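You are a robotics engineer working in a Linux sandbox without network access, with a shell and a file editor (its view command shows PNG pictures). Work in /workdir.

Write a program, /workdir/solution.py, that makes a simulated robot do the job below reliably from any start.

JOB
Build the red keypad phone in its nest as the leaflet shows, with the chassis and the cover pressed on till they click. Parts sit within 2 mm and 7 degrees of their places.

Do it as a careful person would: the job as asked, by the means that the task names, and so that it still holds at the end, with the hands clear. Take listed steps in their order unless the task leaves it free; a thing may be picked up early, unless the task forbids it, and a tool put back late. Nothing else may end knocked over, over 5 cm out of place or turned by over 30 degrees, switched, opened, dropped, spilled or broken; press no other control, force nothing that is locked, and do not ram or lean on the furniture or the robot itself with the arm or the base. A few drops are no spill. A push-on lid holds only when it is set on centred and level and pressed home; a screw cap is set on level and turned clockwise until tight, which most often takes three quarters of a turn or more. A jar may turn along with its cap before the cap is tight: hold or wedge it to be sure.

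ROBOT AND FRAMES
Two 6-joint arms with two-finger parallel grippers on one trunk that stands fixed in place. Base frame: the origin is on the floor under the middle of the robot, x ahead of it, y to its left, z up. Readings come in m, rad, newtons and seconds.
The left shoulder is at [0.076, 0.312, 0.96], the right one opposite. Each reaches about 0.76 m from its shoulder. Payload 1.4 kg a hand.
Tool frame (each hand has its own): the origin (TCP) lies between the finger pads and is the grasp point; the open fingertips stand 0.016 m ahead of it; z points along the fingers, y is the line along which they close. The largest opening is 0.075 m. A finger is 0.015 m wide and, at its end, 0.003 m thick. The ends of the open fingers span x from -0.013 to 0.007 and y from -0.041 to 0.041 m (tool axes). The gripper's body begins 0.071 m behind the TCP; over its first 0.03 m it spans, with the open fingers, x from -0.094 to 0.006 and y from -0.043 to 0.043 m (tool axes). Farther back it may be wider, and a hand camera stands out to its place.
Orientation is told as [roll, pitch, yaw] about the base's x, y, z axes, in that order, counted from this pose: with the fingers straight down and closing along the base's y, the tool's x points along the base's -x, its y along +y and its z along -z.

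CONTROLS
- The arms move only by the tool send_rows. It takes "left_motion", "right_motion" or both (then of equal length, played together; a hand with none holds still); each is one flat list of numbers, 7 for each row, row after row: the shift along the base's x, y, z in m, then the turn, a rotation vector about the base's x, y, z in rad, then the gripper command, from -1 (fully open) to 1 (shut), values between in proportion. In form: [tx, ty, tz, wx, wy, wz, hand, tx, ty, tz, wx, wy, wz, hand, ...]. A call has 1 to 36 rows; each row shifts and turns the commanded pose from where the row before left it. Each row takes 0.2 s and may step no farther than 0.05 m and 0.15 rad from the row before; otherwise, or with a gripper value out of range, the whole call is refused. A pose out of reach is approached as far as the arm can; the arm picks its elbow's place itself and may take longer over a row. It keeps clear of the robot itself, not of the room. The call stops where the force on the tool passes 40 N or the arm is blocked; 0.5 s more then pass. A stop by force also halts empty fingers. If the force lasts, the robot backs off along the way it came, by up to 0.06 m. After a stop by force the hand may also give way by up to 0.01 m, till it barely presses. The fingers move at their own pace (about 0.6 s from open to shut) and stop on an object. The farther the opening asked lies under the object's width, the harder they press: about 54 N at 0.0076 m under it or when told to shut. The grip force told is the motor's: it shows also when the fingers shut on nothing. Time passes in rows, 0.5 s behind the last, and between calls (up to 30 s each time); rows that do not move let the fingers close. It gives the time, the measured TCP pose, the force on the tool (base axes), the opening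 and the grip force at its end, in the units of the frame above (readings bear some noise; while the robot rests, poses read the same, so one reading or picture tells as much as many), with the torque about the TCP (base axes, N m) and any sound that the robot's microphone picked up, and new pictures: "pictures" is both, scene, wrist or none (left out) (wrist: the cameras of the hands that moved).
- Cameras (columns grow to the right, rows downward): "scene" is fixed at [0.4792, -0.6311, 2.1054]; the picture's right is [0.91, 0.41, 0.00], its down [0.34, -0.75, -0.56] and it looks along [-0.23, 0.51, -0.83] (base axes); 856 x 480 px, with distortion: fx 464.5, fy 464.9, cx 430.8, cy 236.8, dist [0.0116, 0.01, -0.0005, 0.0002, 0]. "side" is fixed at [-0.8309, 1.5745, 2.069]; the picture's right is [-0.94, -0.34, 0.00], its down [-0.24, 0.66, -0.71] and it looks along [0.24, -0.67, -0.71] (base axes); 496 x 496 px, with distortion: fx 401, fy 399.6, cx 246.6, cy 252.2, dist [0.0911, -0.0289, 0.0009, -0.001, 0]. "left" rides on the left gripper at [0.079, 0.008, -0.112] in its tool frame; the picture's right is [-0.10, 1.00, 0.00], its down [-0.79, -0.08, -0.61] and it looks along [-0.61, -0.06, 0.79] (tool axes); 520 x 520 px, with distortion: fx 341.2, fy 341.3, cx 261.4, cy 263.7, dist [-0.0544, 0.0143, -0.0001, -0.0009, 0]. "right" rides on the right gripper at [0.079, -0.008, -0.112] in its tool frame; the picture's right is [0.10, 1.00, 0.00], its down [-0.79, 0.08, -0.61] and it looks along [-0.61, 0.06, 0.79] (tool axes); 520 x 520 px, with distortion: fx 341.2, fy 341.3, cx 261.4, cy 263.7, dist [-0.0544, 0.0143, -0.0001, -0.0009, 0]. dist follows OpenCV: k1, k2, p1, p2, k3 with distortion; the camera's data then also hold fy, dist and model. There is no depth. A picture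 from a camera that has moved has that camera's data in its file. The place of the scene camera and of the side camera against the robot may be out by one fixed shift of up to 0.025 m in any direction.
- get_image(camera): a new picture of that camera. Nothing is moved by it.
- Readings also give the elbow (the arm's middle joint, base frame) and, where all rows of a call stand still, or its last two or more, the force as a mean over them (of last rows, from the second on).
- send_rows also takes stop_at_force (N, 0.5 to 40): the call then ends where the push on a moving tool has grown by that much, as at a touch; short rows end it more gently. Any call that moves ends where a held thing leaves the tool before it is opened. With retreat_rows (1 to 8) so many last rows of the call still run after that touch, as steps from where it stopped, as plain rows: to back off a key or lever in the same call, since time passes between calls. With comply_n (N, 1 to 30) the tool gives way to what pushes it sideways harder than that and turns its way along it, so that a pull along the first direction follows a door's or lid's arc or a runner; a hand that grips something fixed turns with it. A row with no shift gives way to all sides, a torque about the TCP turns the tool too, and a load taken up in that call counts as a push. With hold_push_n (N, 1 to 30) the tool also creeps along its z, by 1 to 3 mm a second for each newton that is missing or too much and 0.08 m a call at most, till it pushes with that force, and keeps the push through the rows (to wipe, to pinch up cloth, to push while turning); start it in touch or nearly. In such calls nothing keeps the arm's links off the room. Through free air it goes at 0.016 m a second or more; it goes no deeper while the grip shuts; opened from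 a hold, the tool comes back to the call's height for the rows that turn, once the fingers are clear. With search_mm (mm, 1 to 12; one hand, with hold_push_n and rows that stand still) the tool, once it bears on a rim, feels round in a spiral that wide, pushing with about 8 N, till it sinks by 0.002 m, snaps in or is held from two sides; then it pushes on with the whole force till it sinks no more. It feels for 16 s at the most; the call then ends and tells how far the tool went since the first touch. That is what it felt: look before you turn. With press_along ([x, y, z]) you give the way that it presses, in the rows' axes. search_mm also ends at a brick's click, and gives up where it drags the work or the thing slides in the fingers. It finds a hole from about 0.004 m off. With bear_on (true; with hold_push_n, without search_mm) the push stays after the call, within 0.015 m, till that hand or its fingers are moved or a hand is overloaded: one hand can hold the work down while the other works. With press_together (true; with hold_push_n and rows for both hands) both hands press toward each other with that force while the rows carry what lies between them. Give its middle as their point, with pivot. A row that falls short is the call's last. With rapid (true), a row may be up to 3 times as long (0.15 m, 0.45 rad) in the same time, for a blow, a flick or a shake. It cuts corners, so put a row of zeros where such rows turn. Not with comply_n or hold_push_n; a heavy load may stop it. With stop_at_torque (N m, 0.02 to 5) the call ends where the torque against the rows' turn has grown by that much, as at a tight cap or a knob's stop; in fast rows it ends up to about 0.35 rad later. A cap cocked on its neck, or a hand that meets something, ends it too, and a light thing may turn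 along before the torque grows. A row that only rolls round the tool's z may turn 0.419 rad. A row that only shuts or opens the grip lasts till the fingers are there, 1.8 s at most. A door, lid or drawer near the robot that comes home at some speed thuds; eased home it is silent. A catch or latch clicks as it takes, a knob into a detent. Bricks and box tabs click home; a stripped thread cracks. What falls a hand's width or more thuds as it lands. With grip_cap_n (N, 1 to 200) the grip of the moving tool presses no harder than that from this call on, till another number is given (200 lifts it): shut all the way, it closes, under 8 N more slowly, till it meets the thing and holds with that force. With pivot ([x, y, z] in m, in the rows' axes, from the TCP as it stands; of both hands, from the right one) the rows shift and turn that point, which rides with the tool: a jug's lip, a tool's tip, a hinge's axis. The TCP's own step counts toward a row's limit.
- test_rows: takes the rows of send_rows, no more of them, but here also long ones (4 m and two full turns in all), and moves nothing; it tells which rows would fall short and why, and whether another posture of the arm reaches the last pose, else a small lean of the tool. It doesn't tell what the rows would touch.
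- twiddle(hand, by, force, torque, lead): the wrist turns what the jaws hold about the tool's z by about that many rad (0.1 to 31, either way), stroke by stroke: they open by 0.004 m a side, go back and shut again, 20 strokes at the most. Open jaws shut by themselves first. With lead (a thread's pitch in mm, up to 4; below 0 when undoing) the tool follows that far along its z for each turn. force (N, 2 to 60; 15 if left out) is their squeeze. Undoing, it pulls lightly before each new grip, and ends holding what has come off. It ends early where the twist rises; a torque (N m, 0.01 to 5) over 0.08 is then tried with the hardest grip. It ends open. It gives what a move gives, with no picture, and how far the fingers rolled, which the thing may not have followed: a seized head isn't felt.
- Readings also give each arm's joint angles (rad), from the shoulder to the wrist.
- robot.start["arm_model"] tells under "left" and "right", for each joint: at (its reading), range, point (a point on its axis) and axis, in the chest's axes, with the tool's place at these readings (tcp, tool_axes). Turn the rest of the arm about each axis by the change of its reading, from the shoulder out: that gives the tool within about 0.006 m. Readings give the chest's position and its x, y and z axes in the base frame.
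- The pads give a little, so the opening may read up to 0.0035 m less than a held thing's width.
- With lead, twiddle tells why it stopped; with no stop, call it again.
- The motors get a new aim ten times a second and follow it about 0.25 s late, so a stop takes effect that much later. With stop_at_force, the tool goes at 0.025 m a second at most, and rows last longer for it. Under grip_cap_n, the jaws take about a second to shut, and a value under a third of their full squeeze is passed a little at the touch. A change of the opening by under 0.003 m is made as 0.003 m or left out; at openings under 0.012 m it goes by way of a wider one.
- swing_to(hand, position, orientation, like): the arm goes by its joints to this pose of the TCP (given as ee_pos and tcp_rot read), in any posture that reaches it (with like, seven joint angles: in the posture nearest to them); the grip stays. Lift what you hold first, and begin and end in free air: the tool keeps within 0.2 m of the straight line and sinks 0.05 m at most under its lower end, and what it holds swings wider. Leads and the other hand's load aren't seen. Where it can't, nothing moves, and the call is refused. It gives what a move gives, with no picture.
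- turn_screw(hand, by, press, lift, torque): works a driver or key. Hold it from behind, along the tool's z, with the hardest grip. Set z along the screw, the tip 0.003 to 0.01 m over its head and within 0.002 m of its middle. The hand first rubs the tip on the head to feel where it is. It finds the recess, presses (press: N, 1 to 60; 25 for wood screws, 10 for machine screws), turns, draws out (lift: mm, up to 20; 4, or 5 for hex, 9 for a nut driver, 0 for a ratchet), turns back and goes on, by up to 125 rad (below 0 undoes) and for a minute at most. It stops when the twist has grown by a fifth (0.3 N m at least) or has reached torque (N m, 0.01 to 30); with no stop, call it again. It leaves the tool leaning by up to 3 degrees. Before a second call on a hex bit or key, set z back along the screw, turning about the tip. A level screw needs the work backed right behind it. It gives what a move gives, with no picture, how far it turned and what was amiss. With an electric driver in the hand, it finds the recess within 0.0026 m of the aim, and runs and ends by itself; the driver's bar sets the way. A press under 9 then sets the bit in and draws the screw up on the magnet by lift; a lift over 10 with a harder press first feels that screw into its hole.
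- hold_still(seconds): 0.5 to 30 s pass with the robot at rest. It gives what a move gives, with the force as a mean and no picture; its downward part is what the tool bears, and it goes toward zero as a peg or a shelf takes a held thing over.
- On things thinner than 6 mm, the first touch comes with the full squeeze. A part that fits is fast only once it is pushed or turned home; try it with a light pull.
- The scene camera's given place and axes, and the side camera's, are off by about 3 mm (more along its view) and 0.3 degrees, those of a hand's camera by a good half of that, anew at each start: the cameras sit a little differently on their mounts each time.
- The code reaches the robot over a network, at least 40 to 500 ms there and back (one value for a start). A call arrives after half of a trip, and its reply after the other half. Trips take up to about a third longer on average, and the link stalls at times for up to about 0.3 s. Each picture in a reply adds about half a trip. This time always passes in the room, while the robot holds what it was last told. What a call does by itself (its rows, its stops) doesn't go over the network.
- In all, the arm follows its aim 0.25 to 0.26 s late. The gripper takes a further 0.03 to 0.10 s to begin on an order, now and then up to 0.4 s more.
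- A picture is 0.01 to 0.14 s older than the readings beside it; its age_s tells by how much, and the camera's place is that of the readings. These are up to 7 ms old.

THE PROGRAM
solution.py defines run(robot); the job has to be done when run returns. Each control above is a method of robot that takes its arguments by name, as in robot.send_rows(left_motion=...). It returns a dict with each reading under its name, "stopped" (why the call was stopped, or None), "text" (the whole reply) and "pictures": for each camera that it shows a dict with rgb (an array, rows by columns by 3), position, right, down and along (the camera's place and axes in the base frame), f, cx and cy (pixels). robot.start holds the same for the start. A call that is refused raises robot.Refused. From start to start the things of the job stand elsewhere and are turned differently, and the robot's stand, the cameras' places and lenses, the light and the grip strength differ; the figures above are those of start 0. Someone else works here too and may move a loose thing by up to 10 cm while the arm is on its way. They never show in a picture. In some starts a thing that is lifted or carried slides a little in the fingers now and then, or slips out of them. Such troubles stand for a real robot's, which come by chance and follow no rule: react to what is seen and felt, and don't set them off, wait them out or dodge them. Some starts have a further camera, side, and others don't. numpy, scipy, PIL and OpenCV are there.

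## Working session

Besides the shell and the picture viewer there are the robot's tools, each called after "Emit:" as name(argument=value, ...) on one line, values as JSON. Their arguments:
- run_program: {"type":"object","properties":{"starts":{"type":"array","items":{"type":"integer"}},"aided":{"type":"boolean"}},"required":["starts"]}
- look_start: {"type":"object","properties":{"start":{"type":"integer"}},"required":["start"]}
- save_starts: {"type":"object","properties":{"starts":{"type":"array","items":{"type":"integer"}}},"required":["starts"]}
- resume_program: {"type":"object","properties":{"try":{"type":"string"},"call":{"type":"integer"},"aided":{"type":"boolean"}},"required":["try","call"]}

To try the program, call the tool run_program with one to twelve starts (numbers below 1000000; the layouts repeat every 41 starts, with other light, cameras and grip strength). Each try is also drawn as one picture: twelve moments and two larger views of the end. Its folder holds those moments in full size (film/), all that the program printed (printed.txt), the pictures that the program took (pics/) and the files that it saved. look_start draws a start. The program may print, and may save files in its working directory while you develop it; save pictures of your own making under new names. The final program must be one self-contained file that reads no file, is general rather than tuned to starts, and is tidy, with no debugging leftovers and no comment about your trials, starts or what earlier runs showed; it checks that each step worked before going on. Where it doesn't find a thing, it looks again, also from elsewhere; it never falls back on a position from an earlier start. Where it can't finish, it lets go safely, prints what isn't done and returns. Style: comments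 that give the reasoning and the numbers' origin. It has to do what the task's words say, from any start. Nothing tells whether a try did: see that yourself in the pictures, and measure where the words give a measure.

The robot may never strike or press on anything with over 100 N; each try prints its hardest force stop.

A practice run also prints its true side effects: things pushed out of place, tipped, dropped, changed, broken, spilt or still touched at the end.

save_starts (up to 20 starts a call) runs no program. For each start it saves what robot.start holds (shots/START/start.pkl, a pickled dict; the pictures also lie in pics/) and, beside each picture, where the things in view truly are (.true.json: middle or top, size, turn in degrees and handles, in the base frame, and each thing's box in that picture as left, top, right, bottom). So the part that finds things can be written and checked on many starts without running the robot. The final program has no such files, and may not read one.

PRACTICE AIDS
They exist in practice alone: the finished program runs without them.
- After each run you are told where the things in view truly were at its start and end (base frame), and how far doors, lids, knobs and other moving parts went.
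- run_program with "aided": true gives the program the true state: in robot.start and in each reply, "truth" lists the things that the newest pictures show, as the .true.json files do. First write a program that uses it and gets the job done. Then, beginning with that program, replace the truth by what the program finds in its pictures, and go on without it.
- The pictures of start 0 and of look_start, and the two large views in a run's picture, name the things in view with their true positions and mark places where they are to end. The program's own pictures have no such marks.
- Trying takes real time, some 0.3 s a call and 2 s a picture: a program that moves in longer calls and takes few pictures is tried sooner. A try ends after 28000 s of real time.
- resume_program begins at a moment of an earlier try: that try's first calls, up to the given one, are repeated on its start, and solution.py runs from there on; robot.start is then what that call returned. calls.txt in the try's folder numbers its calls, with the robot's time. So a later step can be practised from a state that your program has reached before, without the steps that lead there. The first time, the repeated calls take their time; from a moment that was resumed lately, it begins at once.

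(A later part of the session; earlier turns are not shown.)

```bash
cd /workdir; cat src/40_arm.py src/50_world.py
```

```text
# -------------------------------------------------------------------- arms

DOWN = np.diag([-1.0, 1.0, -1.0])       # the tool's axes at roll = pitch = yaw = 0
JOINTS = [0, 1, 3, 4, 5, 6]             # the third of the seven readings is no joint
FULL_OPENING = 0.075
TRAVEL_Z = BENCH_Z + 0.065              # the TCP's height between places: the tips pass 20 mm over the phone
# How far a joint's command runs ahead before the joint follows (friction, and play in the base joint).
SLACK = np.array([6.0, 9.0, 5.5, 5.0, 4.5, 4.0]) * 1e-3
STEADY_BEND = 0.7                       # with its elbow straighter than this (rad) the hand wanders by some mm
MOST_LAG = 0.008                        # a command this far beyond an obstacle presses with about 4 N


class Trouble(Exception):
    """A step didn't work."""


class Lost(Trouble):
    """A part is not where it was, or has left the fingers."""


def tool_axes(yaw, lean=0.0):
    """Fingers down, closing along y at yaw 0, and leaning away from the camera about the closing axis."""
    return turn([0, 0, yaw]) @ turn([0, -lean, 0]) @ DOWN


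def raised(frame, height):
    return flat_pose(0, 0, height) @ frame


def line(start, end, pace, least=1):
    """Frames from start (left out) to end, at most pace metres and 0.12 rad apart."""
    shift, swing = end[:3, 3] - start[:3, 3], turn_of(end[:3, :3] @ start[:3, :3].T)
    count = max(least, int(np.ceil(max(np.linalg.norm(shift) / pace, np.linalg.norm(swing) / 0.12))))
    return [pose(turn(swing * share) @ start[:3, :3], start[:3, 3] + shift * share)
            for share in np.arange(1, count + 1) / count]


class Arm:
    """One arm: its kinematics, its readings, and where its hand truly is."""

    def __init__(self, robot, side):
        self.robot, self.side = robot, side
        start, model = robot.start, robot.start['arm_model'][side]
        chest = pose(np.array(start['chest axes']).T, start['chest position'])
        self.zero, self.limits = np.array(model['at'])[JOINTS], np.array(model['range'])[JOINTS]
        self.pivots = apply(chest, np.array(model['point'])[JOINTS])
        axes = np.array(model['axis'])[JOINTS] @ chest[:3, :3].T
        self.axes = axes / np.linalg.norm(axes, axis=1, keepdims=True)
        self.tool = chest @ pose(nearest_turn(np.array(model['tool_axes']).T), model['tcp'])
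        self.hand = Thing(side + ' hand', None, np.eye(4))
        self.error = np.zeros(6)
        self.note(start)
        picture = start['pictures'][side]
        lens = pose(nearest_turn(np.c_[picture['right'], picture['down'], picture['along']]), picture['position'])
        self.camera = Thing(side + ' camera', None, inverse(self.read) @ lens, SURE, self.hand)
        self.cast = np.zeros(3)
        self.aim, self.grip, self.strain = self.read, -1.0, np.zeros(6)

    def forward(self, joints):
        """The tool's frame at these joint angles, and its motion per joint (shift over turn)."""
        frame, axes, pivots = np.eye(4), [], []
        for axis, pivot, rotation in zip(self.axes, self.pivots, turn(self.axes * (joints - self.zero)[:, None])):
            axes.append(frame[:3, :3] @ axis)
            pivots.append(apply(frame, pivot))
            frame = frame @ pose(rotation, pivot - rotation @ pivot)
        frame = frame @ self.tool
        return frame, np.c_[np.cross(axes, frame[:3, 3] - pivots), axes].T

    def solve(self, frame):
        """The joint angles for a tool frame, elbow up, or None if it is out of reach."""
        joints = np.array([0, 0.7, 1.4, 0.8, np.pi / 2, 0])
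        heading = np.arctan2(*(frame[:2, 3] - self.pivots[0, :2])[::-1])
        joints[0] = heading * self.axes[0, 2]
        rest = self.forward(joints)
        joints[5] = wrapped(yaw_of(frame) - yaw_of(rest[0])) * np.sign(rest[1][5, 5])
        for _ in range(25):
            now, motion = self.forward(joints)
            miss = np.r_[frame[:3, 3] - now[:3, 3], turn_of(frame[:3, :3] @ now[:3, :3].T)]
            if np.abs(miss).max() < 1e-5:
                return joints
            step = motion.T @ np.linalg.solve(motion @ motion.T + 1e-6 * np.eye(6), miss)
            joints = np.clip(joints + step * min(1, 0.5 / np.abs(step).max()), *self.limits.T)
        return None

    def room(self, frame, bend=STEADY_BEND):
        """How far (rad) the joints stay from their limits and the elbow from this bend, at a true pose."""
        joints = self.solve(self.read_of(frame))
        if joints is None:
            return -1.0
        return min((joints - self.limits[:, 0]).min(), (self.limits[:, 1] - joints).min(), (joints[2] - bend) / 2)

    # The hand's error against its reading is nearly constant in the upright plane of the arm.

    def plane(self, frame):
        return turn([0, 0, np.arctan2(*(frame[:2, 3] - self.pivots[0, :2])[::-1])])

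    def true_of(self, read, sign=1):
        plane, error = self.plane(read), sign * self.error
        return pose(turn(plane @ error[3:]) @ read[:3, :3], read[:3, 3] + plane @ error[:3])

    def read_of(self, true):
        return self.true_of(true, -1)

    def learn_error(self, read):
        plane, true = self.plane(read), self.hand.place
        self.error = np.r_[(true[:3, 3] - read[:3, 3]) @ plane, turn_of(true[:3, :3] @ read[:3, :3].T) @ plane]

    def note(self, reply):
        self.reply, self.opening = reply, reply[self.side + '_opening']
        self.read = pose(Rotation.from_euler('xyz', reply[self.side + '_tcp_rot']).as_matrix() @ DOWN,
                         reply[self.side + '_ee_pos'])
        self.hand.place = self.true_of(self.read)

    def send(self, aims, opening=None, **options):
        """Command these frames, one a row, and return the view at the end."""
        if opening is not None:
            self.grip = float(np.clip(1 - 2 * opening / FULL_OPENING, -1, 1))
        for first in range(0, len(aims), 36):
            rows = []
            for aim in aims[first:first + 36]:
                # The robot takes rows to 0.1 mm, so the running sum is kept of the rounded ones.
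                row = np.round(np.r_[aim[:3, 3] - self.aim[:3, 3], turn_of(aim[:3, :3] @ self.aim[:3, :3].T)], 4)
                self.aim = pose(turn(row[3:]) @ self.aim[:3, :3], self.aim[:3, 3] + row[:3])
                rows += row.tolist() + [self.grip]
            last = first + 36 >= len(aims)
            reply = self.robot.send_rows(**{self.side + '_motion': rows, 'pictures': 'wrist' if last else 'none', **options})
            self.note(reply)
            if reply['stopped'] or 'out of reach' in reply['text']:
                self.aim, self.strain = self.read, np.zeros(6)
                if 'left the tool' in (reply['stopped'] or ''):
                    raise Lost('it slipped out of the fingers')
                break
        return reply

    def view(self):
        picture = self.reply['pictures'].get(self.side) or self.robot.get_image(camera=self.side)['pictures'][self.side]
        view = View(picture, self.camera, self.opening)
        view.cast, view.read = self.cast, self.read
        return view

    def route(self, target):
        """Frames up to the travel height, across by the joints, and down to the true pose target."""
        end = self.read_of(target)
        if np.linalg.norm(step_between(self.aim, end) * [1, 1, 0, 0.03, 0.03, 0.03]) < 0.02:
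            return line(self.aim, end, 0.02)
        level = TRAVEL_Z - self.error[2]
        up, over = (raised(frame, max(0, level - frame[2, 3])) for frame in (self.aim, end))
        first, last = self.solve(up), self.solve(over)
        if first is None or last is None:
            raise Trouble('out of reach')
        count = int(max(np.linalg.norm(over[:3, 3] - up[:3, 3]) / 0.036,
                        (np.abs(last - first) @ [1, 0, 0.3, 0.5, 0.5, 1]) / 0.125)) + 2
        frames = line(self.aim, up, 0.015) if up[2, 3] > self.aim[2, 3] else []
        for share in np.arange(1, count + 1) / count:
            frame = self.forward(first + (last - first) * share)[0]
            frame = raised(frame, max(0, level - frame[2, 3]))
            frames += line(frames[-1] if frames else self.aim, frame, 0.045)
        return frames + (line(over, end, 0.015, 2) if over[2, 3] > end[2, 3] else [])

    def travel(self, target, opening=None, **options):
        aims = self.route(target)
        ways = np.diff([self.solve(frame) for frame in ([self.aim] + aims)[-2:]], axis=0)[0]
        self.strain = np.clip(ways / SLACK / 2, -1, 1)
        return self.send(aims + aims[-1:], opening, **options)

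    def adjust(self, target, opening=None, **options):
        """A small move of the hand to the true pose target.

        A joint that is to move against the way it is strained gets its slack added, so that
        all joints set off together and the hand goes straight.
        """
        lag = np.clip(self.aim[:3, 3] - self.read[:3, 3], -MOST_LAG, MOST_LAG)
        frames = pose(self.aim[:3, :3], self.read[:3, 3] + lag), self.read_of(target), self.read
        commanded, wanted, now = joints = [self.solve(frame) for frame in frames]
        if any(angles is None for angles in joints):
            raise Trouble('it is out of reach')
        way = wanted - now
        want = np.tanh(way / 0.002)
        taken_up = 0.7 * (want - self.strain) * np.abs(want)
        self.strain = self.strain + taken_up / 0.7
        start = commanded + taken_up * SLACK
        count = 1 + int(np.linalg.norm(target[:3, 3] - self.hand.place[:3, 3]) / 0.004 + np.abs(way).max() / 0.08)
        aims = [self.forward(start + way * share)[0] for share in np.arange(1, count + 1) / count]
        # A picture is a little older than the readings, so the hand rests for a row before one.
        return self.send(aims + aims[-1:] * ('pictures' not in options), opening, **options)

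    def miss(self, target):
        """How far (mm) the hand is from a true pose: along and across its jaws, and in height."""
        off = self.hand.place[:3, 3] - target[:3, 3]
        across = target[:3, 1]
        return np.array([off @ np.cross(across, [0, 0, -1]), off @ across, off[2]]) / MM

    def reach(self, target, within, tries=5):
        """Adjust until the readings put the hand within so many mm of the target."""
        for number in range(tries):
            self.adjust(target, pictures='none')
            if (np.abs(self.miss(target)) < within).all():
                break
        return number + 1

    def relax(self, rows, opening, **options):
        """Take the strain off the joints, so that none breaks loose, and then work the fingers."""
        self.strain = np.zeros(6)
        self.send([self.read], pictures='none')
        return self.send([self.aim] * rows, opening, **options)


# --------------------------------------------------------------- the bench

BENCH_AREA = (0.14, 0.76, -0.52, 0.52)
# Where a hand's camera looks from when it searches: x, y (for the left hand), z and lean.
LOOKOUTS = [(0.24, 0.22, 1.0, -5), (0.36, 0.2, 1.0, 0), (0.46, 0.24, 0.92, 0), (0.53, 0.33, 0.92, 12), (0.5, 0.12, 0.93, 10),
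            (0.24, 0.05, 0.97, -5), (0.26, 0.38, 0.97, -5), (0.38, 0.02, 0.95, 0)]
PARKED = (0.27, 0.4, 0.95)
ON_RISER = (0.2, 0.2, 0.05, 0.1, 0.1, 0.3)
LYING = (0, 0, 1.5, 2, 2, 0)            # on the bench, on a mat, or aslant on its edge


class World:
    """What is known of the things on the bench, and the looking that keeps it true."""

    def __init__(self, robot):
        self.arms = {side: Arm(robot, side) for side in ('left', 'right')}
        self.things = {name: Thing(name, shape, flat_pose(0, 0, BENCH_Z)) for name, shape in SHAPES.items()}
        for mat, kit in KITS.items():
            for name, spot in kit.items():
                self[name].put(flat_pose(*np.array([*spot, RISER_TOP[mat]]) * MM), ON_RISER, self[mat])
        self.known, self.fixes = [], {}

    def __getitem__(self, name):
        return self.things[name]

    def group(self, host):
        """The host and all that it carries."""
        return sorted((thing for thing in self.things.values() if host in thing.chain()), key=lambda thing: thing is not host)

    def park(self, arm):
        x, y, z = PARKED
        arm.travel(pose(tool_axes(0), [x, y * np.sign(arm.pivots[0, 1]), z]), pictures='none')

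    def lookout(self, arm, number):
        x, y, z, lean = LOOKOUTS[number]
        arm.travel(pose(tool_axes(0, lean * DEG), [x, y * np.sign(arm.pivots[0, 1]), z]), FULL_OPENING)
        return arm.view()

    def survey(self):
        """Find the mats, the nest, the chassis and the cover."""
        views = []
        for side, arm in self.arms.items():
            self.make_way(arm)
            mine = [self.lookout(arm, number) for number in range(3)]
            settle_camera(mine)
            arm.cast = colour_cast(mine)
            for view in mine:
                view.cast = arm.cast
            self.find(self[side + ' mat'], [(arm, view) for view in mine[:2]], [arm], first=True)
            self.square_up(arm, self[side + ' mat'], mine)
            views += [(arm, view) for view in mine]
        for name in ('nest', 'chassis', 'battery cover'):
            self.find(self[name], views, list(self.arms.values())[::-1])

    def square_up(self, arm, mat, views):
        """One picture can't tell a turned mat from a turned hand; the hand's way over the mat can."""
        seen = []
        for view in views:
            if self.fix(arm, mat, view, 0.7):
                seen.append((arm.hand.place, view.read))
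        if len(seen) > 1:
            true, read = (np.array([complex(*frame[:2, 3]) for frame in frames]) for frames in zip(*seen))
            angle = np.angle(np.vdot(true - true.mean(), read - read.mean()))
            shift = read.mean() - true.mean() * np.exp(1j * angle)
            change = flat_pose(shift.real, shift.imag, 0, angle)
            mat.put(change @ mat.place, SURE)
            arm.hand.place = change @ seen[-1][0]
            arm.learn_error(seen[-1][1])
        arm.note(arm.reply)

    def make_way(self, arm):
        """Park the other arm if it is on this side of its shoulder."""
        for other in self.arms.values():
            if other is not arm and (other.read[1, 3] * np.sign(other.pivots[0, 1]) < 0.33 or other.read[2, 3] < 0.9):
                self.park(other)

    def find(self, thing, views, arms, first=False):
        """Search the views for the thing, and then new ones from the other lookouts."""
        if self.spot(thing, views, BENCH_AREA, first):
            return
        for number in list(range(3, len(LOOKOUTS))) + [2, 1, 0]:
            for arm in arms:
                self.make_way(arm)
                if self.spot(thing, [(arm, self.lookout(arm, number))], BENCH_AREA, first):
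                    return
        raise Trouble(f'the {thing.name} is not to be seen')

    def spot(self, thing, views, area, first=False):
        """Put a loose thing where the views show it best; False if none shows it well."""
        group = self.group(thing)
        others = [other for other in self.known if other not in group]
        cell = np.clip(np.hypot(*thing.shape.size[:2]) / 45, 1 * MM, 5 * MM)
        trials = []
        for arm, view in views:
            arm.hand.put(arm.true_of(view.read), SURE)
            thing.put(flat_pose(0, 0, BENCH_Z), SURE)
            found = sightings(view, group, others, area, cell)
            trials += [(score, place, arm, view) for score, place in found]
        best = None
        for _, place, arm, view in sorted(trials, key=lambda trial: -trial[0])[:2 if first else 6]:
            for half_turn in (0,) if first else (0, np.pi):
                # Before its first fix a hand's tilt is some degrees out; only then is it fitted too.
                arm.hand.put(arm.true_of(view.read), (5, 5, 5, 4, 4, 2) if first else (0, 0, 2, 0.3, 0.3, 0))
                lying = (1.5, 1.5, 1.5) if thing.name not in (*KITS, 'nest') else (0, 0, 0)
                thing.put(place @ flat_pose(0, 0, lying[0] * MM, half_turn), (40, 40, *lying, 15))
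                edges = fit(view, group + others, [arm.hand, thing], (12, 9, 6, 4, 3, 2), group)
                share, count = edges.agreement() if edges else (0, 0)
                merit = share ** 2 * np.sqrt(count)
                note('spot', thing.name, arm.side, thing.place[:3, 3], yaw_of(thing.place) / DEG, share, count)
                if share > 0.6 and count > 30 and (best is None or merit > best[0]):
                    best = merit, thing.place, arm, view, arm.hand.place
        if best is not None:
            _, place, arm, view, arm.hand.place = best
            thing.put(place, SURE if thing.name in (*KITS, 'nest') else LYING)
            self.known = others + group
            if first:
                arm.learn_error(view.read)
        for arm, _ in views:
            arm.note(arm.reply)
        return best is not None

    def attend(self, arm, root):
        """Take up the hand's error as it was last seen at this root."""
        if (arm.side, root.name) in self.fixes:
            arm.error = self.fixes[arm.side, root.name][1]
            arm.note(arm.reply)

    def look(self, arm, root, part=None):
        """Fix the hand, what it holds and what the root carries by the newest picture; None if it can't."""
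        last = self.fixes.get((arm.side, root.name))
        moved = step_between(last[0], arm.read) if last else np.ones(6)
        edges = self.fix(arm, root, arm.view(), min(1, np.linalg.norm(moved[:3]) / 0.4 + np.linalg.norm(moved[3:]) / 6), part)
        if edges:
            arm.learn_error(arm.read)
            self.fixes[arm.side, root.name] = arm.read, arm.error
        return edges

    def fix(self, arm, root, view, far, part=None):
        """Fit a view; far (0 to 1) tells how far the hand has come since its error was last seen."""
        hand, lens = arm.hand, arm.camera.place
        ground = [thing for thing in self.known if root in thing.chain()]
        tracked = ground + [thing for thing in self.known if hand in thing.chain()]
        if part is not root and part in ground:
            ground.remove(part)
        start = arm.true_of(view.read)
        hand.put(start, np.repeat([1.5 + 9 * far, 0.25 + far], 3))

        def swings():
            yield np.zeros(3)
            if best is None or best[0][1] < (0.6 if far < 0.1 else 0.8):
                hand.place = start
                yield from camera_turns(view, self.known, (4 + 4 * far) * DEG, ground, 2)

        best = None
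        for swing in swings():
            hand.place = start @ lens @ pose(turn(swing), np.zeros(3)) @ inverse(lens)
            edges = fit(view, self.known, [hand], (9, 6, 4, 3), ground)
            if edges and (best is None or edges.agreement()[::-1] > best[0]):
                best = edges.agreement()[::-1], hand.place
        if best is None or best[0][0] < 30 or best[0][1] < 0.4:
            hand.place = start
            record(self, arm, root, view, None)
            return None
        hand.place = best[1]
        if part is not None and part is not root:
            slide_to_fit(view, self.known, part)
        edges = fit(view, self.known, [hand] + [thing for thing in tracked if thing.doubt.any()], (3.01, 2.5, 2), tracked)
        record(self, arm, root, view, edges)
        return edges
```

```bash
cd /workdir; cat src/60_plan.py src/70_job.py; cat dev/hooks.py dev/run1.py; cat tools/lg.sh; cat tools/lib.py; cat tools/looks.py
```

```text
# ---------------------------------------------------------------- the job

Step = namedtuple('Step', 'part host seat guide tip across squeeze')
# The leaflet's steps in order. seat: the part's place in its host (mm). guide: how far over the seat
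# walls or pins begin to guide it. tip: the fingertips' height over its underside, chosen to clear
# the pocket's wall. across: the axes along which the fingers have room beside it. squeeze: in N.
STEPS = [
    Step('face shell', 'nest', (0, 0, 7.6), 3.4, 1.0, 'y', 20),
    Step('microphone', 'face shell', (53.7, 0, 2.0), 2, 2.1, 'xy', 15),
    Step('earpiece', 'face shell', (-52.9, 0, 2.0), 2, 2.1, 'xy', 15),
    Step('keypad', 'face shell', (23.9, 0, 2.4), 2, 2.1, 'y', 15),
    Step('display', 'face shell', (-23.7, 0, 2.8), 2, 2.1, 'y', 15),
    Step('main board', 'face shell', (0, 0, 7.0), 3, -1.5, 'y', 15),
    Step('chassis', 'face shell', (0, 0, 4.5), 4, 2.0, 'y', 25),
    Step('vibration motor', 'chassis', (-17.9, 0, 7.5), 2, 1.8, 'y', 15),
    Step('torch lamp', 'chassis', (-50.8, 15.6, 7.5), 2, 2.2, 'xy', 15),
    Step('camera', 'chassis', (-50.8, -8.2, 7.5), 2, 2.1, 'x', 15),
    Step('aerial', 'chassis', (53.7, 0, 7.5), 2, 2.2, 'xy', 15),
    Step('loudspeaker', 'chassis', (-33.1, 0, 7.5), 2, 2.2, 'y', 15),
    Step('test card', 'chassis', (-2.7, 0, 11), 2, -1.8, 'x', 5),
    Step('small battery', 'chassis', (28, 0, 7.5), 2, 2.4, 'y', 20),
    Step('battery cover', 'chassis', (0, 0, 7.1), 3, 2.0, 'y', 25),
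]
CLICKING = ('chassis', 'battery cover')
FINGER_END = 16.3                       # mm ahead of the TCP, where the fingertips touch
LEANS = (0, 5, -5, 10, -10, 15, 20, -20, 25, 30, 35, 40)
DETOUR_COST = 1.5                       # as much as a lean of 18 degrees
Grip = namedtuple('Grip', 'arm hold width lean')


def hold_on(shape, yaw, lean, tip):
    """The hand's frame in a part's frame, with the fingers' patch of contact at the part's middle."""
    x, z = (values.ravel() for values in np.meshgrid(np.arange(-20, 6.1, 0.2), np.arange(FINGER_END, 0, -0.2)))
    # The inner face of a finger: a straight front edge, a flat end and a slanting back edge.
    face = np.c_[x, 0 * x, z][x > -6.3 - 0.73 * (FINGER_END - z)] * MM
    axes = tool_axes(yaw, lean)
    face = face @ axes.T
    lift = tip - face[:, 2].min()
    touching = (face[:, 2] + lift >= 0) & (face[:, 2] + lift <= shape.high[0, 2])
    return pose(axes, [*-face[touching, :2].mean(0), lift])


def grips_on(shape, arms, across, tip):
    """All the ways to hold a part; at yaw 0 the fingers close along its y."""
    return [Grip(arm, hold_on(shape, quarter * np.pi / 2, lean * DEG, tip * MM), shape.size[1 - quarter % 2], lean)
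            for lean in LEANS for quarter in range(4) for arm in arms
            if 'yx'[quarter % 2] in across and shape.size[1 - quarter % 2] < FULL_OPENING - 0.01]


def awkwardness(grip, *places):
    """How poor a grip is for a part at these places: a lean narrows both the hold and the view."""
    room = 1
    for place in places:
        end = place @ grip.hold
        room = min(room, grip.arm.room(end))
        if room < 0.07 or grip.arm.room(raised(end, TRAVEL_Z + 0.005 - end[2, 3]), 0.4) < 0.07:
            return np.inf
    return (grip.lean / 15) ** 2 + 0.1 / room


def ranked(grips, *places):
    """The grips that reach all the places, as (cost, grip), best first."""
    costs = [(awkwardness(grip, *places), grip) for grip in grips]
    return sorted((entry for entry in costs if entry[0] < np.inf), key=lambda entry: entry[0])


def stages(world, part):
    """For twelve turns of the part, the place nearest to the nest's front with room for it and the fingers."""
    length, width = sorted(part.shape.size[:2])[::-1]
    spine = np.linspace(-0.5, 0.5, 5)[:, None] * (length - width) * np.eye(3)[part.shape.size[:2].argmax()]
    spots = np.stack(np.meshgrid(np.arange(0.25, 0.55, 0.01), np.arange(-0.4, 0.4, 0.01), BENCH_Z), -1).reshape(-1, 3)
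    spots = spots[np.linalg.norm(spots - world['nest'].frame[:3, 3] + [0.07, 0, 0], axis=1).argsort()]
    for yaw in np.arange(12) * 30 * DEG:
        points = spots[:, None] + apply(flat_pose(0, 0, 0, yaw), spine)
        clear = np.ones(len(spots), bool)
        for thing in world.known:
            if thing is not part:
                beyond = np.abs(apply(inverse(thing.frame), points)[..., :2]) - thing.shape.size[:2] / 2
                clear &= np.linalg.norm(np.maximum(beyond, 0), axis=2).min(1) > width / 2 + 0.02
        if clear.any():
            yield flat_pose(*spots[clear.argmax()], yaw)


def plan(world, step, seat):
    """The grip for the part where it lies, and where to put it down for a better one (None: straight to its seat)."""
    part, arms = world[step.part], world.arms.values()
    fitting = ranked(grips_on(part.shape, arms, step.across, step.tip), seat)
    options = [(cost, grip, None) for cost, grip in ranked([grip for _, grip in fitting], part.frame, seat)]
    # What is thin can't be taken up from the bench again.
    if step.tip > 0 and not (options and options[0][0] < fitting[0][0] + DETOUR_COST):
        fetching = ranked(grips_on(part.shape, arms, 'xy', 0.5), part.frame)[:4]
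        for stage in stages(world, part):
            onward = ranked([grip for _, grip in fitting[:3]], stage, seat)
            way = np.linalg.norm((stage - seat)[:2, 3])
            options += [(DETOUR_COST + onward[0][0] + 0.15 * awkwardness(grip, part.frame, stage) + 2 * way, grip, stage)
                        for _, grip in fetching if onward]
    cost, grip, stage = min(options, key=lambda option: option[0], default=(np.inf, None, None))
    if cost == np.inf:
        raise Trouble('no hand reaches it')
    return grip, stage


class Job:
    """Picking, placing and pressing, each checked by the hand's camera."""

    def __init__(self, robot):
        self.robot, self.world = robot, World(robot)

    def seat_of(self, step):
        return self.world[step.host].frame @ flat_pose(*np.array(step.seat) * MM)

    def miss_of(self, step):
        """The part's place against its seat: shifts in mm and turns in degrees."""
        return step_between(self.seat_of(step), self.world[step.part].frame) / UNITS

    def see(self, arm, root, part=None):
        edges = self.world.look(arm, root, part)
        if edges is None:
            raise Trouble(f'the {root.name} is not where it was')
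        self.shown = edges.agreement(part) if part else None
        return edges

    def pick(self, step, grip):
        world, arm, part = self.world, grip.arm, self.world[step.part]
        root = part.chain()[-1]
        world.make_way(arm)
        world.attend(arm, root)
        opening = min(grip.width + 0.012, FULL_OPENING)
        arm.travel(raised(part.frame @ grip.hold, 0.025), opening)
        self.see(arm, root, part)
        if self.shown[0] < 0.4:
            raise Lost('it is not where it was')
        arm.adjust(raised(part.frame @ grip.hold, part.shape.high[0, 2] + 0.002))
        self.see(arm, root, part)
        for _ in range(4):
            for _ in range(3):
                target = part.frame @ grip.hold
                tries = arm.reach(target, (1.2, 1.5, 0.5))
                self.see(arm, root, part)
                miss = arm.miss(part.frame @ grip.hold)
                note('pick', part.name, tries, 'miss', miss, self.shown)
                if (np.abs(miss) < (1.6, 2.2, 0.7)).all():
                    break
            arm.relax(6, 0, grip_cap_n=step.squeeze)
            # The jaws centre the part between them and square it to their faces.
            held = inverse(arm.hand.place) @ part.frame
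            held[1, 3] = 0
            part.put(inverse(part.host.frame if part.host else np.eye(4)) @ arm.hand.place @ held, (1, 1, 0.1, 1, 1, 2), part.host)
            self.see(arm, root, part)
            held = inverse(arm.hand.place) @ part.frame
            off = step_between(inverse(grip.hold), held) / UNITS
            note('in hand', off, self.shown, 'opening', (arm.opening - grip.width) / MM, arm.reply[arm.side + '_grip_force'])
            if abs(off[2]) < 1.0 and -3.8 * MM < arm.opening - grip.width < 1.5 * MM:
                break
            arm.relax(3, opening)
        across_x = abs(grip.hold[0, 1]) > 0.5
        held[1, 3] = 0
        part.put(held, (0.2, 1, 0.2, 3, 2, 2) if across_x else (1, 0.2, 0.2, 2, 3, 2), arm.hand)
        self.tip = step.tip - off[2]

    def place(self, step, arm):
        world, part, nest = self.world, self.world[step.part], self.world['nest']

        def goal(height):
            return raised(self.seat_of(step), height * MM) @ inverse(part.place)

        def look(word):
            self.see(arm, nest, part)
            note(f'{word:5s}', 'miss', self.miss_of(step), 'slid', step_between(part.expected, part.place) / UNITS,
                 'F', np.array(arm.reply[arm.side + '_force']), 'lag', (arm.aim - arm.read)[:3, 3] / MM, self.shown, 'tip', self.tip)
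            return self.miss_of(step)

        def is_in(miss):
            return miss[2] < step.guide / 2 + max(0, -self.tip) * (step.part == 'test card') * 1.5 and np.abs(miss[:2]).max() < 1.3

        world.attend(arm, nest)
        arm.travel(goal(18))
        look('over')
        for _ in range(CONFIG.get('pecks', 5)):
            for _ in range(3):
                arm.reach(goal(step.guide + 1.5), (0.6, 0.6, 1.0), 4)
                miss = look('hover')
                if np.abs(miss[:2]).max() < 1.0:
                    break
            for number in range(3):
                arm.adjust(goal(-1 if number == 0 else miss[2] - 1.5))
                miss = look('slide' if number else 'down')
                if is_in(miss) or np.abs(miss[:2]).max() > 2.5:
                    break
            if is_in(miss):
                break
        arm.relax(3, arm.opening + 0.006)
        host = world[step.host]
        part.put(inverse(host.frame) @ raised(part.frame, -max(0, miss[2]) * MM / 2), (1, 1, 0.5, 2, 2, 2), host)
        arm.adjust(raised(arm.hand.place, 0.012))
        look('left')
        part.put(part.place, (0.2, 0.2, 0.1, 0.3, 0.3, 0.3), host)

    def set_down(self, step, arm, stage):
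        """Leave the part on the bench by the nest, for another grip."""
        world, part, nest = self.world, self.world[step.part], self.world['nest']
        world.attend(arm, nest)
        arm.travel(raised(stage, 0.018) @ inverse(part.place))
        self.see(arm, nest, part)
        for _ in range(3):
            arm.adjust(raised(stage, -0.002) @ inverse(part.place))
            self.see(arm, nest, part)
            note('stage', step_between(stage, part.frame) / UNITS, self.shown)
            if part.frame[2, 3] < BENCH_Z + 1.5 * MM:
                break
        arm.relax(3, arm.opening + 0.008)
        lying = flat_pose(*part.frame[:2, 3], BENCH_Z, yaw_of(part.frame))
        part.put(inverse(nest.frame) @ lying, (1.5, 1.5, 0.3, 0.3, 0.3, 4), nest)
        arm.adjust(raised(arm.hand.place, 0.018))
        self.see(arm, nest, part)
        note('staged', step_between(part.expected, part.place) / UNITS, self.shown)
        part.put(part.place, (1.5, 1.5, 0.1, 0.1, 0.1, 3), nest)

    def press(self, step, arm):
        """Press the middle of a part with the shut fingertips till it clicks."""
        world, part, nest = self.world, self.world[step.part], self.world['nest']
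        top = apply(part.frame, [-2.7 * MM, 0, 0]) + [0, 0, part.shape.size[2]]
        axes = arm.hand.place[:3, :3]
        tips = apply(pose(axes, np.zeros(3)), np.array([[6, 0, FINGER_END], [-6.3, 0, FINGER_END]]) * MM)
        low = tips[tips[:, 2] < tips[:, 2].min() + 0.7 * MM].mean(0)
        touch = pose(axes, top - low)
        arm.adjust(raised(touch, 0.015), pictures='none')
        arm.relax(6, 0, grip_cap_n=20, pictures='none')
        arm.reach(raised(touch, 0.002), (1.5, 1.5, 1.5))
        self.see(arm, nest, part)
        arm.adjust(raised(touch, -0.002))
        self.see(arm, nest, part)
        note('touch', arm.miss(touch), self.miss_of(step))
        part.put(part.place, (0.5, 0.5, 1, 1, 1, 1), part.host)
        reply = arm.send(line(arm.aim, raised(arm.aim, -0.14), 0.02), stop_at_force=33)
        self.see(arm, nest, part)
        note('press', arm.miss(touch), self.miss_of(step), 'F', np.array(reply[arm.side + '_force']), self.shown)
        arm.adjust(raised(touch, 0.02))
        self.see(arm, nest, part)
        note('pressed', self.miss_of(step), self.shown)
        part.put(part.place, (0.2, 0.2, 0.1, 0.3, 0.3, 0.3), part.host)

    def assemble(self, step):
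        for _ in range(3):
            grip, stage = plan(self.world, step, self.seat_of(step))
            note('grip', grip.arm.side, 'xy'[int(abs(grip.hold[0, 1]) < 0.5)], grip.lean, 'direct' if stage is None else 'staged')
            self.pick(step, grip)
            if stage is None:
                break
            self.set_down(step, grip.arm, stage)
        self.place(step, grip.arm)
        if step.part in CLICKING:
            self.press(step, grip.arm)

# ---- dev hooks
import pickle, os, time, json, traceback
np.set_printoptions(precision=1, suppress=True, linewidth=220, floatmode='fixed')
DEV = dict(calls=0, looks=0, clock=0.0)
def note(*a):
    if a[0] == 'spot' and not CONFIG.get('spots'): return
    with open('log.txt', 'a') as fh:
        print(f"[{DEV['calls']}|{DEV['looks']}|{DEV['clock']:.0f}]", *[f'{x:.2f}' if isinstance(x, (float, np.floating)) else (f'({x[0]:.2f} {x[1]})' if isinstance(x, tuple) else x) for x in a], file=fh)
class Spy:
    def __init__(s, robot): s.r = robot; s.start = robot.start; s.Refused = robot.Refused
    def __getattr__(s, name):
        f = getattr(s.r, name)
        def call(**kw):
            o = f(**kw); DEV['calls'] += 1; DEV['clock'] = o.get('clock') or DEV['clock']
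            if o.get('truth'): DEV['truth'] = {t['name']: t for t in o['truth']}
            extra = [l for l in o['text'].split('\n') if not l.startswith(('left_', 'right_', 'clock', 'chest', 'pictures', 'truth', 'taken')) and l.strip() != 'taken' and 'joints allow' not in l and 'stops so far' not in l]
            if extra: note('   reply:', ' / '.join(extra)[:300])
            with open('replies.pkl', 'ab') as fh: pickle.dump((DEV['calls'], name, kw, {k: v for k, v in o.items() if k != 'pictures'}), fh)
            return o
        return call
def state_of(world):
    name = lambda t: t.name if t else None
    things = list(world.things.values()) + [t for a in world.arms.values() for t in (a.hand, a.camera)]
    return dict(things={t.name: {**{k: v for k, v in vars(t).items() if k not in ('shape', 'host')}, 'host': name(t.host)} for t in things},
                known=[t.name for t in world.known], world={k: v for k, v in vars(world).items() if k not in ('arms', 'things', 'known')},
                arms={s: {k: v for k, v in vars(a).items() if k not in ('robot', 'hand', 'camera')} for s, a in world.arms.items()})
def load_state(world, st):
    things = {t.name: t for t in list(world.things.values()) + [t for a in world.arms.values() for t in (a.hand, a.camera)]}
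    for n, d in st['things'].items(): vars(things[n]).update({**d, 'host': things.get(d['host'])})
    world.known = [things[n] for n in st['known']]; vars(world).update(st['world'])
    for s, d in st['arms'].items(): vars(world.arms[s]).update(d)
def record(world, arm, root, view, edges):
    DEV['looks'] += 1
    os.makedirs('looks', exist_ok=True)
    st = state_of(world)
    for a in st['arms'].values(): a['reply'] = {k: v for k, v in a['reply'].items() if k != 'pictures'}
    e = None if edges is None else dict(u=view.pixels(edges.in_camera()), r=edges.misses(), w=edges.weight, t=edges.trust, owner=[edges.things[i].name for i in edges.owner])
    pic = dict(rgb=cv2.imencode('.png', view.rgb)[1], f=view.focal[0], fy=view.focal[1], cx=view.centre[0], cy=view.centre[1], dist=view.dist)
    pickle.dump(dict(state=st, side=arm.side, root=root.name, pic=pic, opening=view.opening, read=view.read, edges=e, truth=DEV.get('truth'), calls=DEV['calls']), open(f"looks/{DEV['looks']:03d}.pkl", 'wb'))
    if edges is None or edges.agreement()[0] < 0.6: note('   weak look', root.name, edges and edges.agreement())
def checkpoint(world, index):
    pickle.dump(dict(state=state_of(world), dev=DEV, index=index), open(f'check{index}.pkl', 'wb'))
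    note('=== step', index, STEPS[index].part if index < len(STEPS) else 'end')
def begin(robot):
    spy = Spy(robot)
    if CONFIG.get('resume'):
        folder, index = CONFIG['resume']
        spy.start = pickle.load(open(f'/workdir/runs/{folder}/start.pkl', 'rb'))
        ck = pickle.load(open(f'/workdir/runs/{folder}/check{index}.pkl', 'rb')); DEV.update(ck['dev'])
        job = Job(spy); load_state(job.world, ck['state'])
    else:
        job, index = Job(spy), None
    pickle.dump(spy.start, open('start.pkl', 'wb'))
    return job, index
def run(robot):
    job, index = begin(robot)
    try:
        if index is None:
            job.world.survey(); index = 0
        for i in range(index, CONFIG.get('until', len(STEPS))):
            checkpoint(job.world, i)
            job.assemble(STEPS[i])
        checkpoint(job.world, i + 1)
    except Exception: traceback.print_exc()
#!/bin/bash
# lg.sh RUN [from-step [to-step]]: compact log
f=$(ls -d /workdir/runs/$1*|head -1)/log.txt
sed -n "/=== step ${2:-0} /,/=== step ${3:-99} /p" $f | sed -E 's/ +/ /g; s/\[ /[/g; s/ F \[[^]]*\]//; s/^\[([0-9]+)\|([0-9]+)\|[0-9]+\]/\1|\2/; s/ miss//; s/-0\.0/0/g; s/([ [])0\.0/\10/g; s/([ [-])0\./\1./g' | cut -c1-200
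import pickle,sys,glob,json,time; sys.path.insert(0,'/workdir/tools')
for f in sorted(glob.glob('/workdir/src/[1-8]*.py')): exec(compile(open(f).read(),f,'exec'))
np.set_printoptions(precision=2,suppress=True,linewidth=200)
def note(*a): pass
def record(*a): pass
def truths(s):
    T={}
    for f in glob.glob(f'/workdir/shots/{s%41}/pics/*.true.json'):
        for t in json.load(open(f))['things']: T[t['name']]=t
    return T
def draw(v,e,sc=2,crop=None):
    im=cv2.resize(v.rgb[...,::-1],None,fx=sc,fy=sc,interpolation=cv2.INTER_CUBIC)
    if e is not None:
        u=v.pixels(e.in_camera()); r=e.misses()
        for a,b,w,t in zip(u,r,e.weight,e.trust):
            c=(0,255,0) if abs(b)<1 and w>.25*t else ((255,0,255) if w>.25*t else (255,255,0))
            cv2.circle(im,tuple((((a+.5)*sc-.5)*8).astype(int)),4+sc*2,c,-1,cv2.LINE_AA,3)
    if crop: im=im[crop[1]*sc:crop[3]*sc,crop[0]*sc:crop[2]*sc]
    return np.ascontiguousarray(im[::-1,::-1])
def sheet(name,ims,n):
    ims=list(ims)
    while len(ims)%n: ims.append(ims[0]*0)
    cv2.imwrite('/workdir/view/'+name,np.vstack([np.hstack(ims[i:i+n]) for i in range(0,len(ims),n)]))
def replies(run):
    out=[]
    with open(glob.glob(f'/workdir/runs/{run}*')[0]+'/replies.pkl','rb') as f:
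        while True:
            try: out.append(pickle.load(f))
            except EOFError: return out
class Fake:
    def __init__(s,st): s.start=st
def fresh(run): return World(Fake(pickle.load(open(glob.glob(f'/workdir/runs/{run}*')[0]+'/start.pkl','rb'))))
_h={}; exec(open('/workdir/dev/hooks.py').read().replace('np.set_printoptions','#'),{**globals()},_h); load_state=_h['load_state']
def look_at(run,n,W=None):
    W=W or fresh(run); L=pickle.load(open(glob.glob(f'/workdir/runs/{run}*')[0]+f'/looks/{n:03d}.pkl','rb')); load_state(W,L['state'])
    arm=W.arms[L['side']]; pic=dict(L['pic']); pic['rgb']=cv2.imdecode(pic['rgb'],1)
    v=View(pic,arm.camera,L['opening']); v.cast=arm.cast; v.read=L['read']
    return W,arm,v,L
import lib; from lib import *
# usage: looks.py run n1 n2 ... [-c halfsize] [-s scale] [-r] raw
a=sys.argv[1:]; run=glob.glob(f'/workdir/runs/{a[0]}*')[0]; half=130; sc=2; raw='-r' in a; cols=3
if '-c' in a: i=a.index('-c'); half=int(a[i+1]); del a[i:i+2]
if '-s' in a: i=a.index('-s'); sc=int(a[i+1]); del a[i:i+2]
if '-n' in a: i=a.index('-n'); cols=int(a[i+1]); del a[i:i+2]
ims=[]
for n in [x for x in a[1:] if x!='-r']:
    L=pickle.load(open(f'{run}/looks/{int(n):03d}.pkl','rb')); rgb=cv2.imdecode(L['pic']['rgb'],1)
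    im=cv2.resize(rgb[...,::-1],None,fx=sc,fy=sc,interpolation=cv2.INTER_CUBIC).copy(); e=L['edges']
    if e and not raw:
        for p,b,w,t in zip(e['u'],e['r'],e['w'],e['t']):
            c=(0,255,0) if abs(b)<1 and w>.25*t else ((255,0,255) if w>.25*t else (255,255,0))
            cv2.circle(im,tuple((((p+.5)*sc-.5)*8).astype(int)),4+sc*2,c,-1,cv2.LINE_AA,3)
    if half<260:
        cx,cy=260,max(half,235); im=im[(cy-half)*sc:(cy+half)*sc,(cx-half)*sc:(cx+half)*sc]
    im=np.ascontiguousarray(im[::-1,::-1]); cv2.putText(im,n,(5,20),0,.7,(0,255,255),2); ims.append(im)
sheet('p.png',ims,min(cols,len(ims)))
```

View /workdir/start0/pics/000_scene.png

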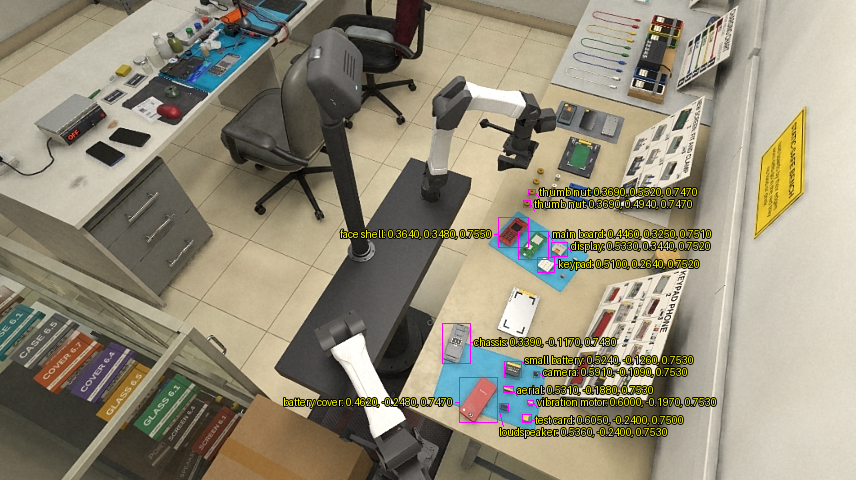

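```bash
cd /workdir; ls runs; tools/lg.sh 021_start45 12 15; cat runs/021_start45/printed.txt | tail -5; ls runs/021_start45
```

```text
004_start0
005_start0
006_start4
007_start11
008_start4
009_start0
009_start1
009_start10
009_start12
009_start2
009_start3
009_start33
009_start5
009_start6
009_start7
009_start8
009_start9
010_start7
011_start4
012_start4
013_start5
014_start3
015_start4
016_start45
017_start45
017_start7
018_start4
018_start5
019_start4
020_start4
021_start45
021_start46
021_start7
022_start45
337|148 === step 12 test card
337|148 grip right x 0 direct
343|151 pick test card 3 [-.2 -1.2 -.5] (0.95 146)
345|152 in hand [.1 .7 -.8 -.1 0 -1.6] (0.60 40) opening -1.10 5.10
346|153 over [-4.9 -.5 23.9 -1.0 2.3 -1.3] slid [0 -.1 0 -.9 1.3 -1.3] lag [.1 -2.3 -3.1] (0.75 50) tip -1.04
351|154 hover [-.3 -.4 3.5 1.1 -.6 .2] slid [0 -.1 0 .3 .7 -1.2] lag [2.5 -1.4 -.8] (0.83 50) tip -1.04
352|155 down [-1.0 1.0 3.3 1.3 .7 .1] slid [0 -.2 0 1.0 1.4 -1.6] lag [1.8 -2.5 -7.7] (0.84 56) tip -1.04
353|156 slide [-1.0 .9 3.5 -.1 .1 0] slid [0 -.2 0 .8 1.2 -1.3] lag [1.3 -4.5 -8.6] (0.75 50) tip -1.04
354|157 slide [-1.0 1.0 3.4 .1 .4 -.3] slid [0 -.2 0 1.0 1.4 -1.5] lag [0 -4.1 -7.2] (0.79 53) tip -1.04
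359|158 hover [.5 1.0 3.3 .2 0 -.4] slid [0 -.2 0 .9 1.3 -1.9] lag [-1.4 -6.9 -8.3] (0.80 54) tip -1.04
362|159 hover [1.6 .7 3.1 -.3 .1 -1.2] slid [0 -.2 0 .8 1.6 -3.1] lag [0 -2.1 -5.3] (0.72 48) tip -1.04
367|160 hover [2.3 .8 3.0 -.1 -.9 2.6] slid [0 -.2 0 .9 .9 -.5] lag [.7 -.1 -5.8] (0.78 53) tip -1.04
368|161 down [2.0 .4 2.7 -.3 -.2 -.1] slid [0 -.2 0 .7 .9 -.6] lag [1.8 2.0 -5.9] (0.82 55) tip -1.04
369|162 slide [2.1 .4 2.6 -.2 -.2 0] slid [0 -.1 0 .7 .9 -.5] lag [-.6 3.5 -11.1] (0.84 56) tip -1.04
370|163 slide [1.6 .4 2.8 .2 -.1 -1.1] slid [0 -.1 0 .9 1.0 -1.7] lag [-.9 5.1 -10.3] (0.81 54) tip -1.04
375|164 hover [-4.4 -.8 3.4 -1.9 .2 .5] slid [.1 .1 0 -1.0 1.3 -1.0] lag [1.7 -3.7 -3.6] (0.79 52) tip -1.04
379|165 hover [-1.2 -.1 3.5 1.9 -.7 .6] slid [0 -.1 0 .8 .7 -.6] lag [2.2 -8.2 -7.4] (0.71 49) tip -1.04
384|166 hover [1.9 2.1 3.8 .2 -.3 -.2] slid [0 -.1 0 1.0 .8 -.5] lag [-1.7 0 -.9] (0.76 51) tip -1.04
385|167 down [1.4 1.6 1.7 .2 .1 -1.5] slid [0 -.2 0 .9 1.3 -1.9] lag [-4.5 -.9 -7.5] (0.76 51) tip -1.04
386|168 slide [1.5 1.8 1.9 -.1 0 .1] slid [0 -.1 0 1.1 1.3 -1.5] lag [-5.3 .4 -7.8] (0.81 54) tip -1.04
387|169 slide [1.5 1.8 1.9 .2 -.7 .6] slid [0 -.1 0 1.1 1.0 -1.1] lag [-6.2 1.4 -9.8] (0.79 53) tip -1.04
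390|170 left [-.3 .8 2.8 1.5 .4 .2] slid [-1.4 -3.5 -.4 1.5 1.1 -.4] lag [.3 1.6 5.2] (0.96 108) tip -1.04
390|170 === step 13 small battery
390|170 grip right y 0 direct
396|173 pick small battery 3 [1.2 -.3 -.6] (0.94 118)
398|174 in hand [.9 -.1 -.4 0 .3 -.5] (0.92 87) opening -1.00 17.40
399|175 over [-1.8 .4 18.6 0 -.8 -.2] slid [0 0 0 0 .1 0] lag [-.8 -2.0 -2.3] (0.92 87) tip 2.79
404|176 hover [-1.8 -.2 3.9 .1 -.1 .3] slid [0 0 0 -.2 -.1 0] lag [.3 -2.0 2.2] (0.81 72) tip 2.79
409|177 hover [.4 -1.6 1.1 0 0 0] slid [0 -.1 0 0 .3 -.1] lag [3.1 -1.5 3.9] (0.87 68) tip 2.79
414|178 hover [2.0 -.3 1.6 .5 -.4 0] slid [0 -.1 0 .2 -.1 -.2] lag [1.1 -.7 2.0] (0.89 66) tip 2.79
415|179 down [-1.1 1.8 3.0 .1 -.1 .3] slid [0 0 0 0 0 0] lag [-.3 -1.1 -3.0] (0.80 63) tip 2.79
416|180 slide [-.1 -.7 .1 .1 .1 -.1] slid [0 -.1 0 .1 .1 -.1] lag [1.2 -.7 2.0] (0.89 65) tip 2.79
419|181 left [.4 -.9 .4 .1 -.1 .4] slid [.9 1.1 -.2 .1 0 .2] lag [1.7 .8 4.5] (0.78 81) tip 2.79
419|181 === step 14 battery cover
419|181 grip left y -5 staged
426|184 pick battery cover 3 [-.6 .4 .4] (0.89 89)
428|185 in hand [-1.2 .1 -.4 0 -1.2 -.2] (0.87 79) opening -.50 24.60
430|187 stage [-.5 -.4 .3 .1 .4 -.2] (0.85 77)
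433|188 staged [-.6 -2.0 -.1 0 -.2 0] (0.97 103)
433|188 grip left y 0 direct
438|191 pick battery cover 2 [.6 -.5 -.1] (0.92 122)
440|192 in hand [-.6 -.2 .5 -.8 .3 .4] (0.90 103) opening -.50 23.50
441|193 over [2.1 2.5 15.1 1.1 -1.6 -.4] slid [.1 -.1 0 0 -.1 .1] lag [-2.6 3.3 2.1] (0.91 103) tip 1.50
446|194 hover [.3 0 4.2 0 0 -.1] slid [0 -.1 0 -.1 -.1 0] lag [.4 3.0 6.5] (0.83 95) tip 1.50
447|195 down [.2 .9 1.3 .1 -.3 0] slid [0 -.2 0 -.1 -.1 0] lag [-1.7 4.0 1.0] (0.82 95) tip 1.50
450|196 left [-.2 .5 1.5 .1 .5 0] slid [-1.3 0 -.4 0 .7 .1] lag [-.2 1.5 9.8] (0.90 116) tip 1.50
456|198 touch [.6 0 -.1] [-.3 .6 1.5 .1 .4 0]
457|198 reply: stopped in row 6 (left hand): the force on the tool changed by as much as was asked; the commanded pose now lies on the row's line, as far along as the tool got
457|199 press [.1 -1.6 1.1] [0 .5 1.3 0 .5 .2] (0.86 93)
458|200 pressed [-.3 .6 1.5 0 .3 .3] (0.91 97)
458|200 === step 15 end
calls.txt
check0.pkl
check1.pkl
check10.pkl
check11.pkl
check12.pkl
check13.pkl
check14.pkl
check15.pkl
check2.pkl
check3.pkl
check4.pkl
check5.pkl
check6.pkl
check7.pkl
check8.pkl
check9.pkl
film
film.png
log.txt
looks
pics
printed.txt
replies.pkl
solution.py
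start.pkl
```

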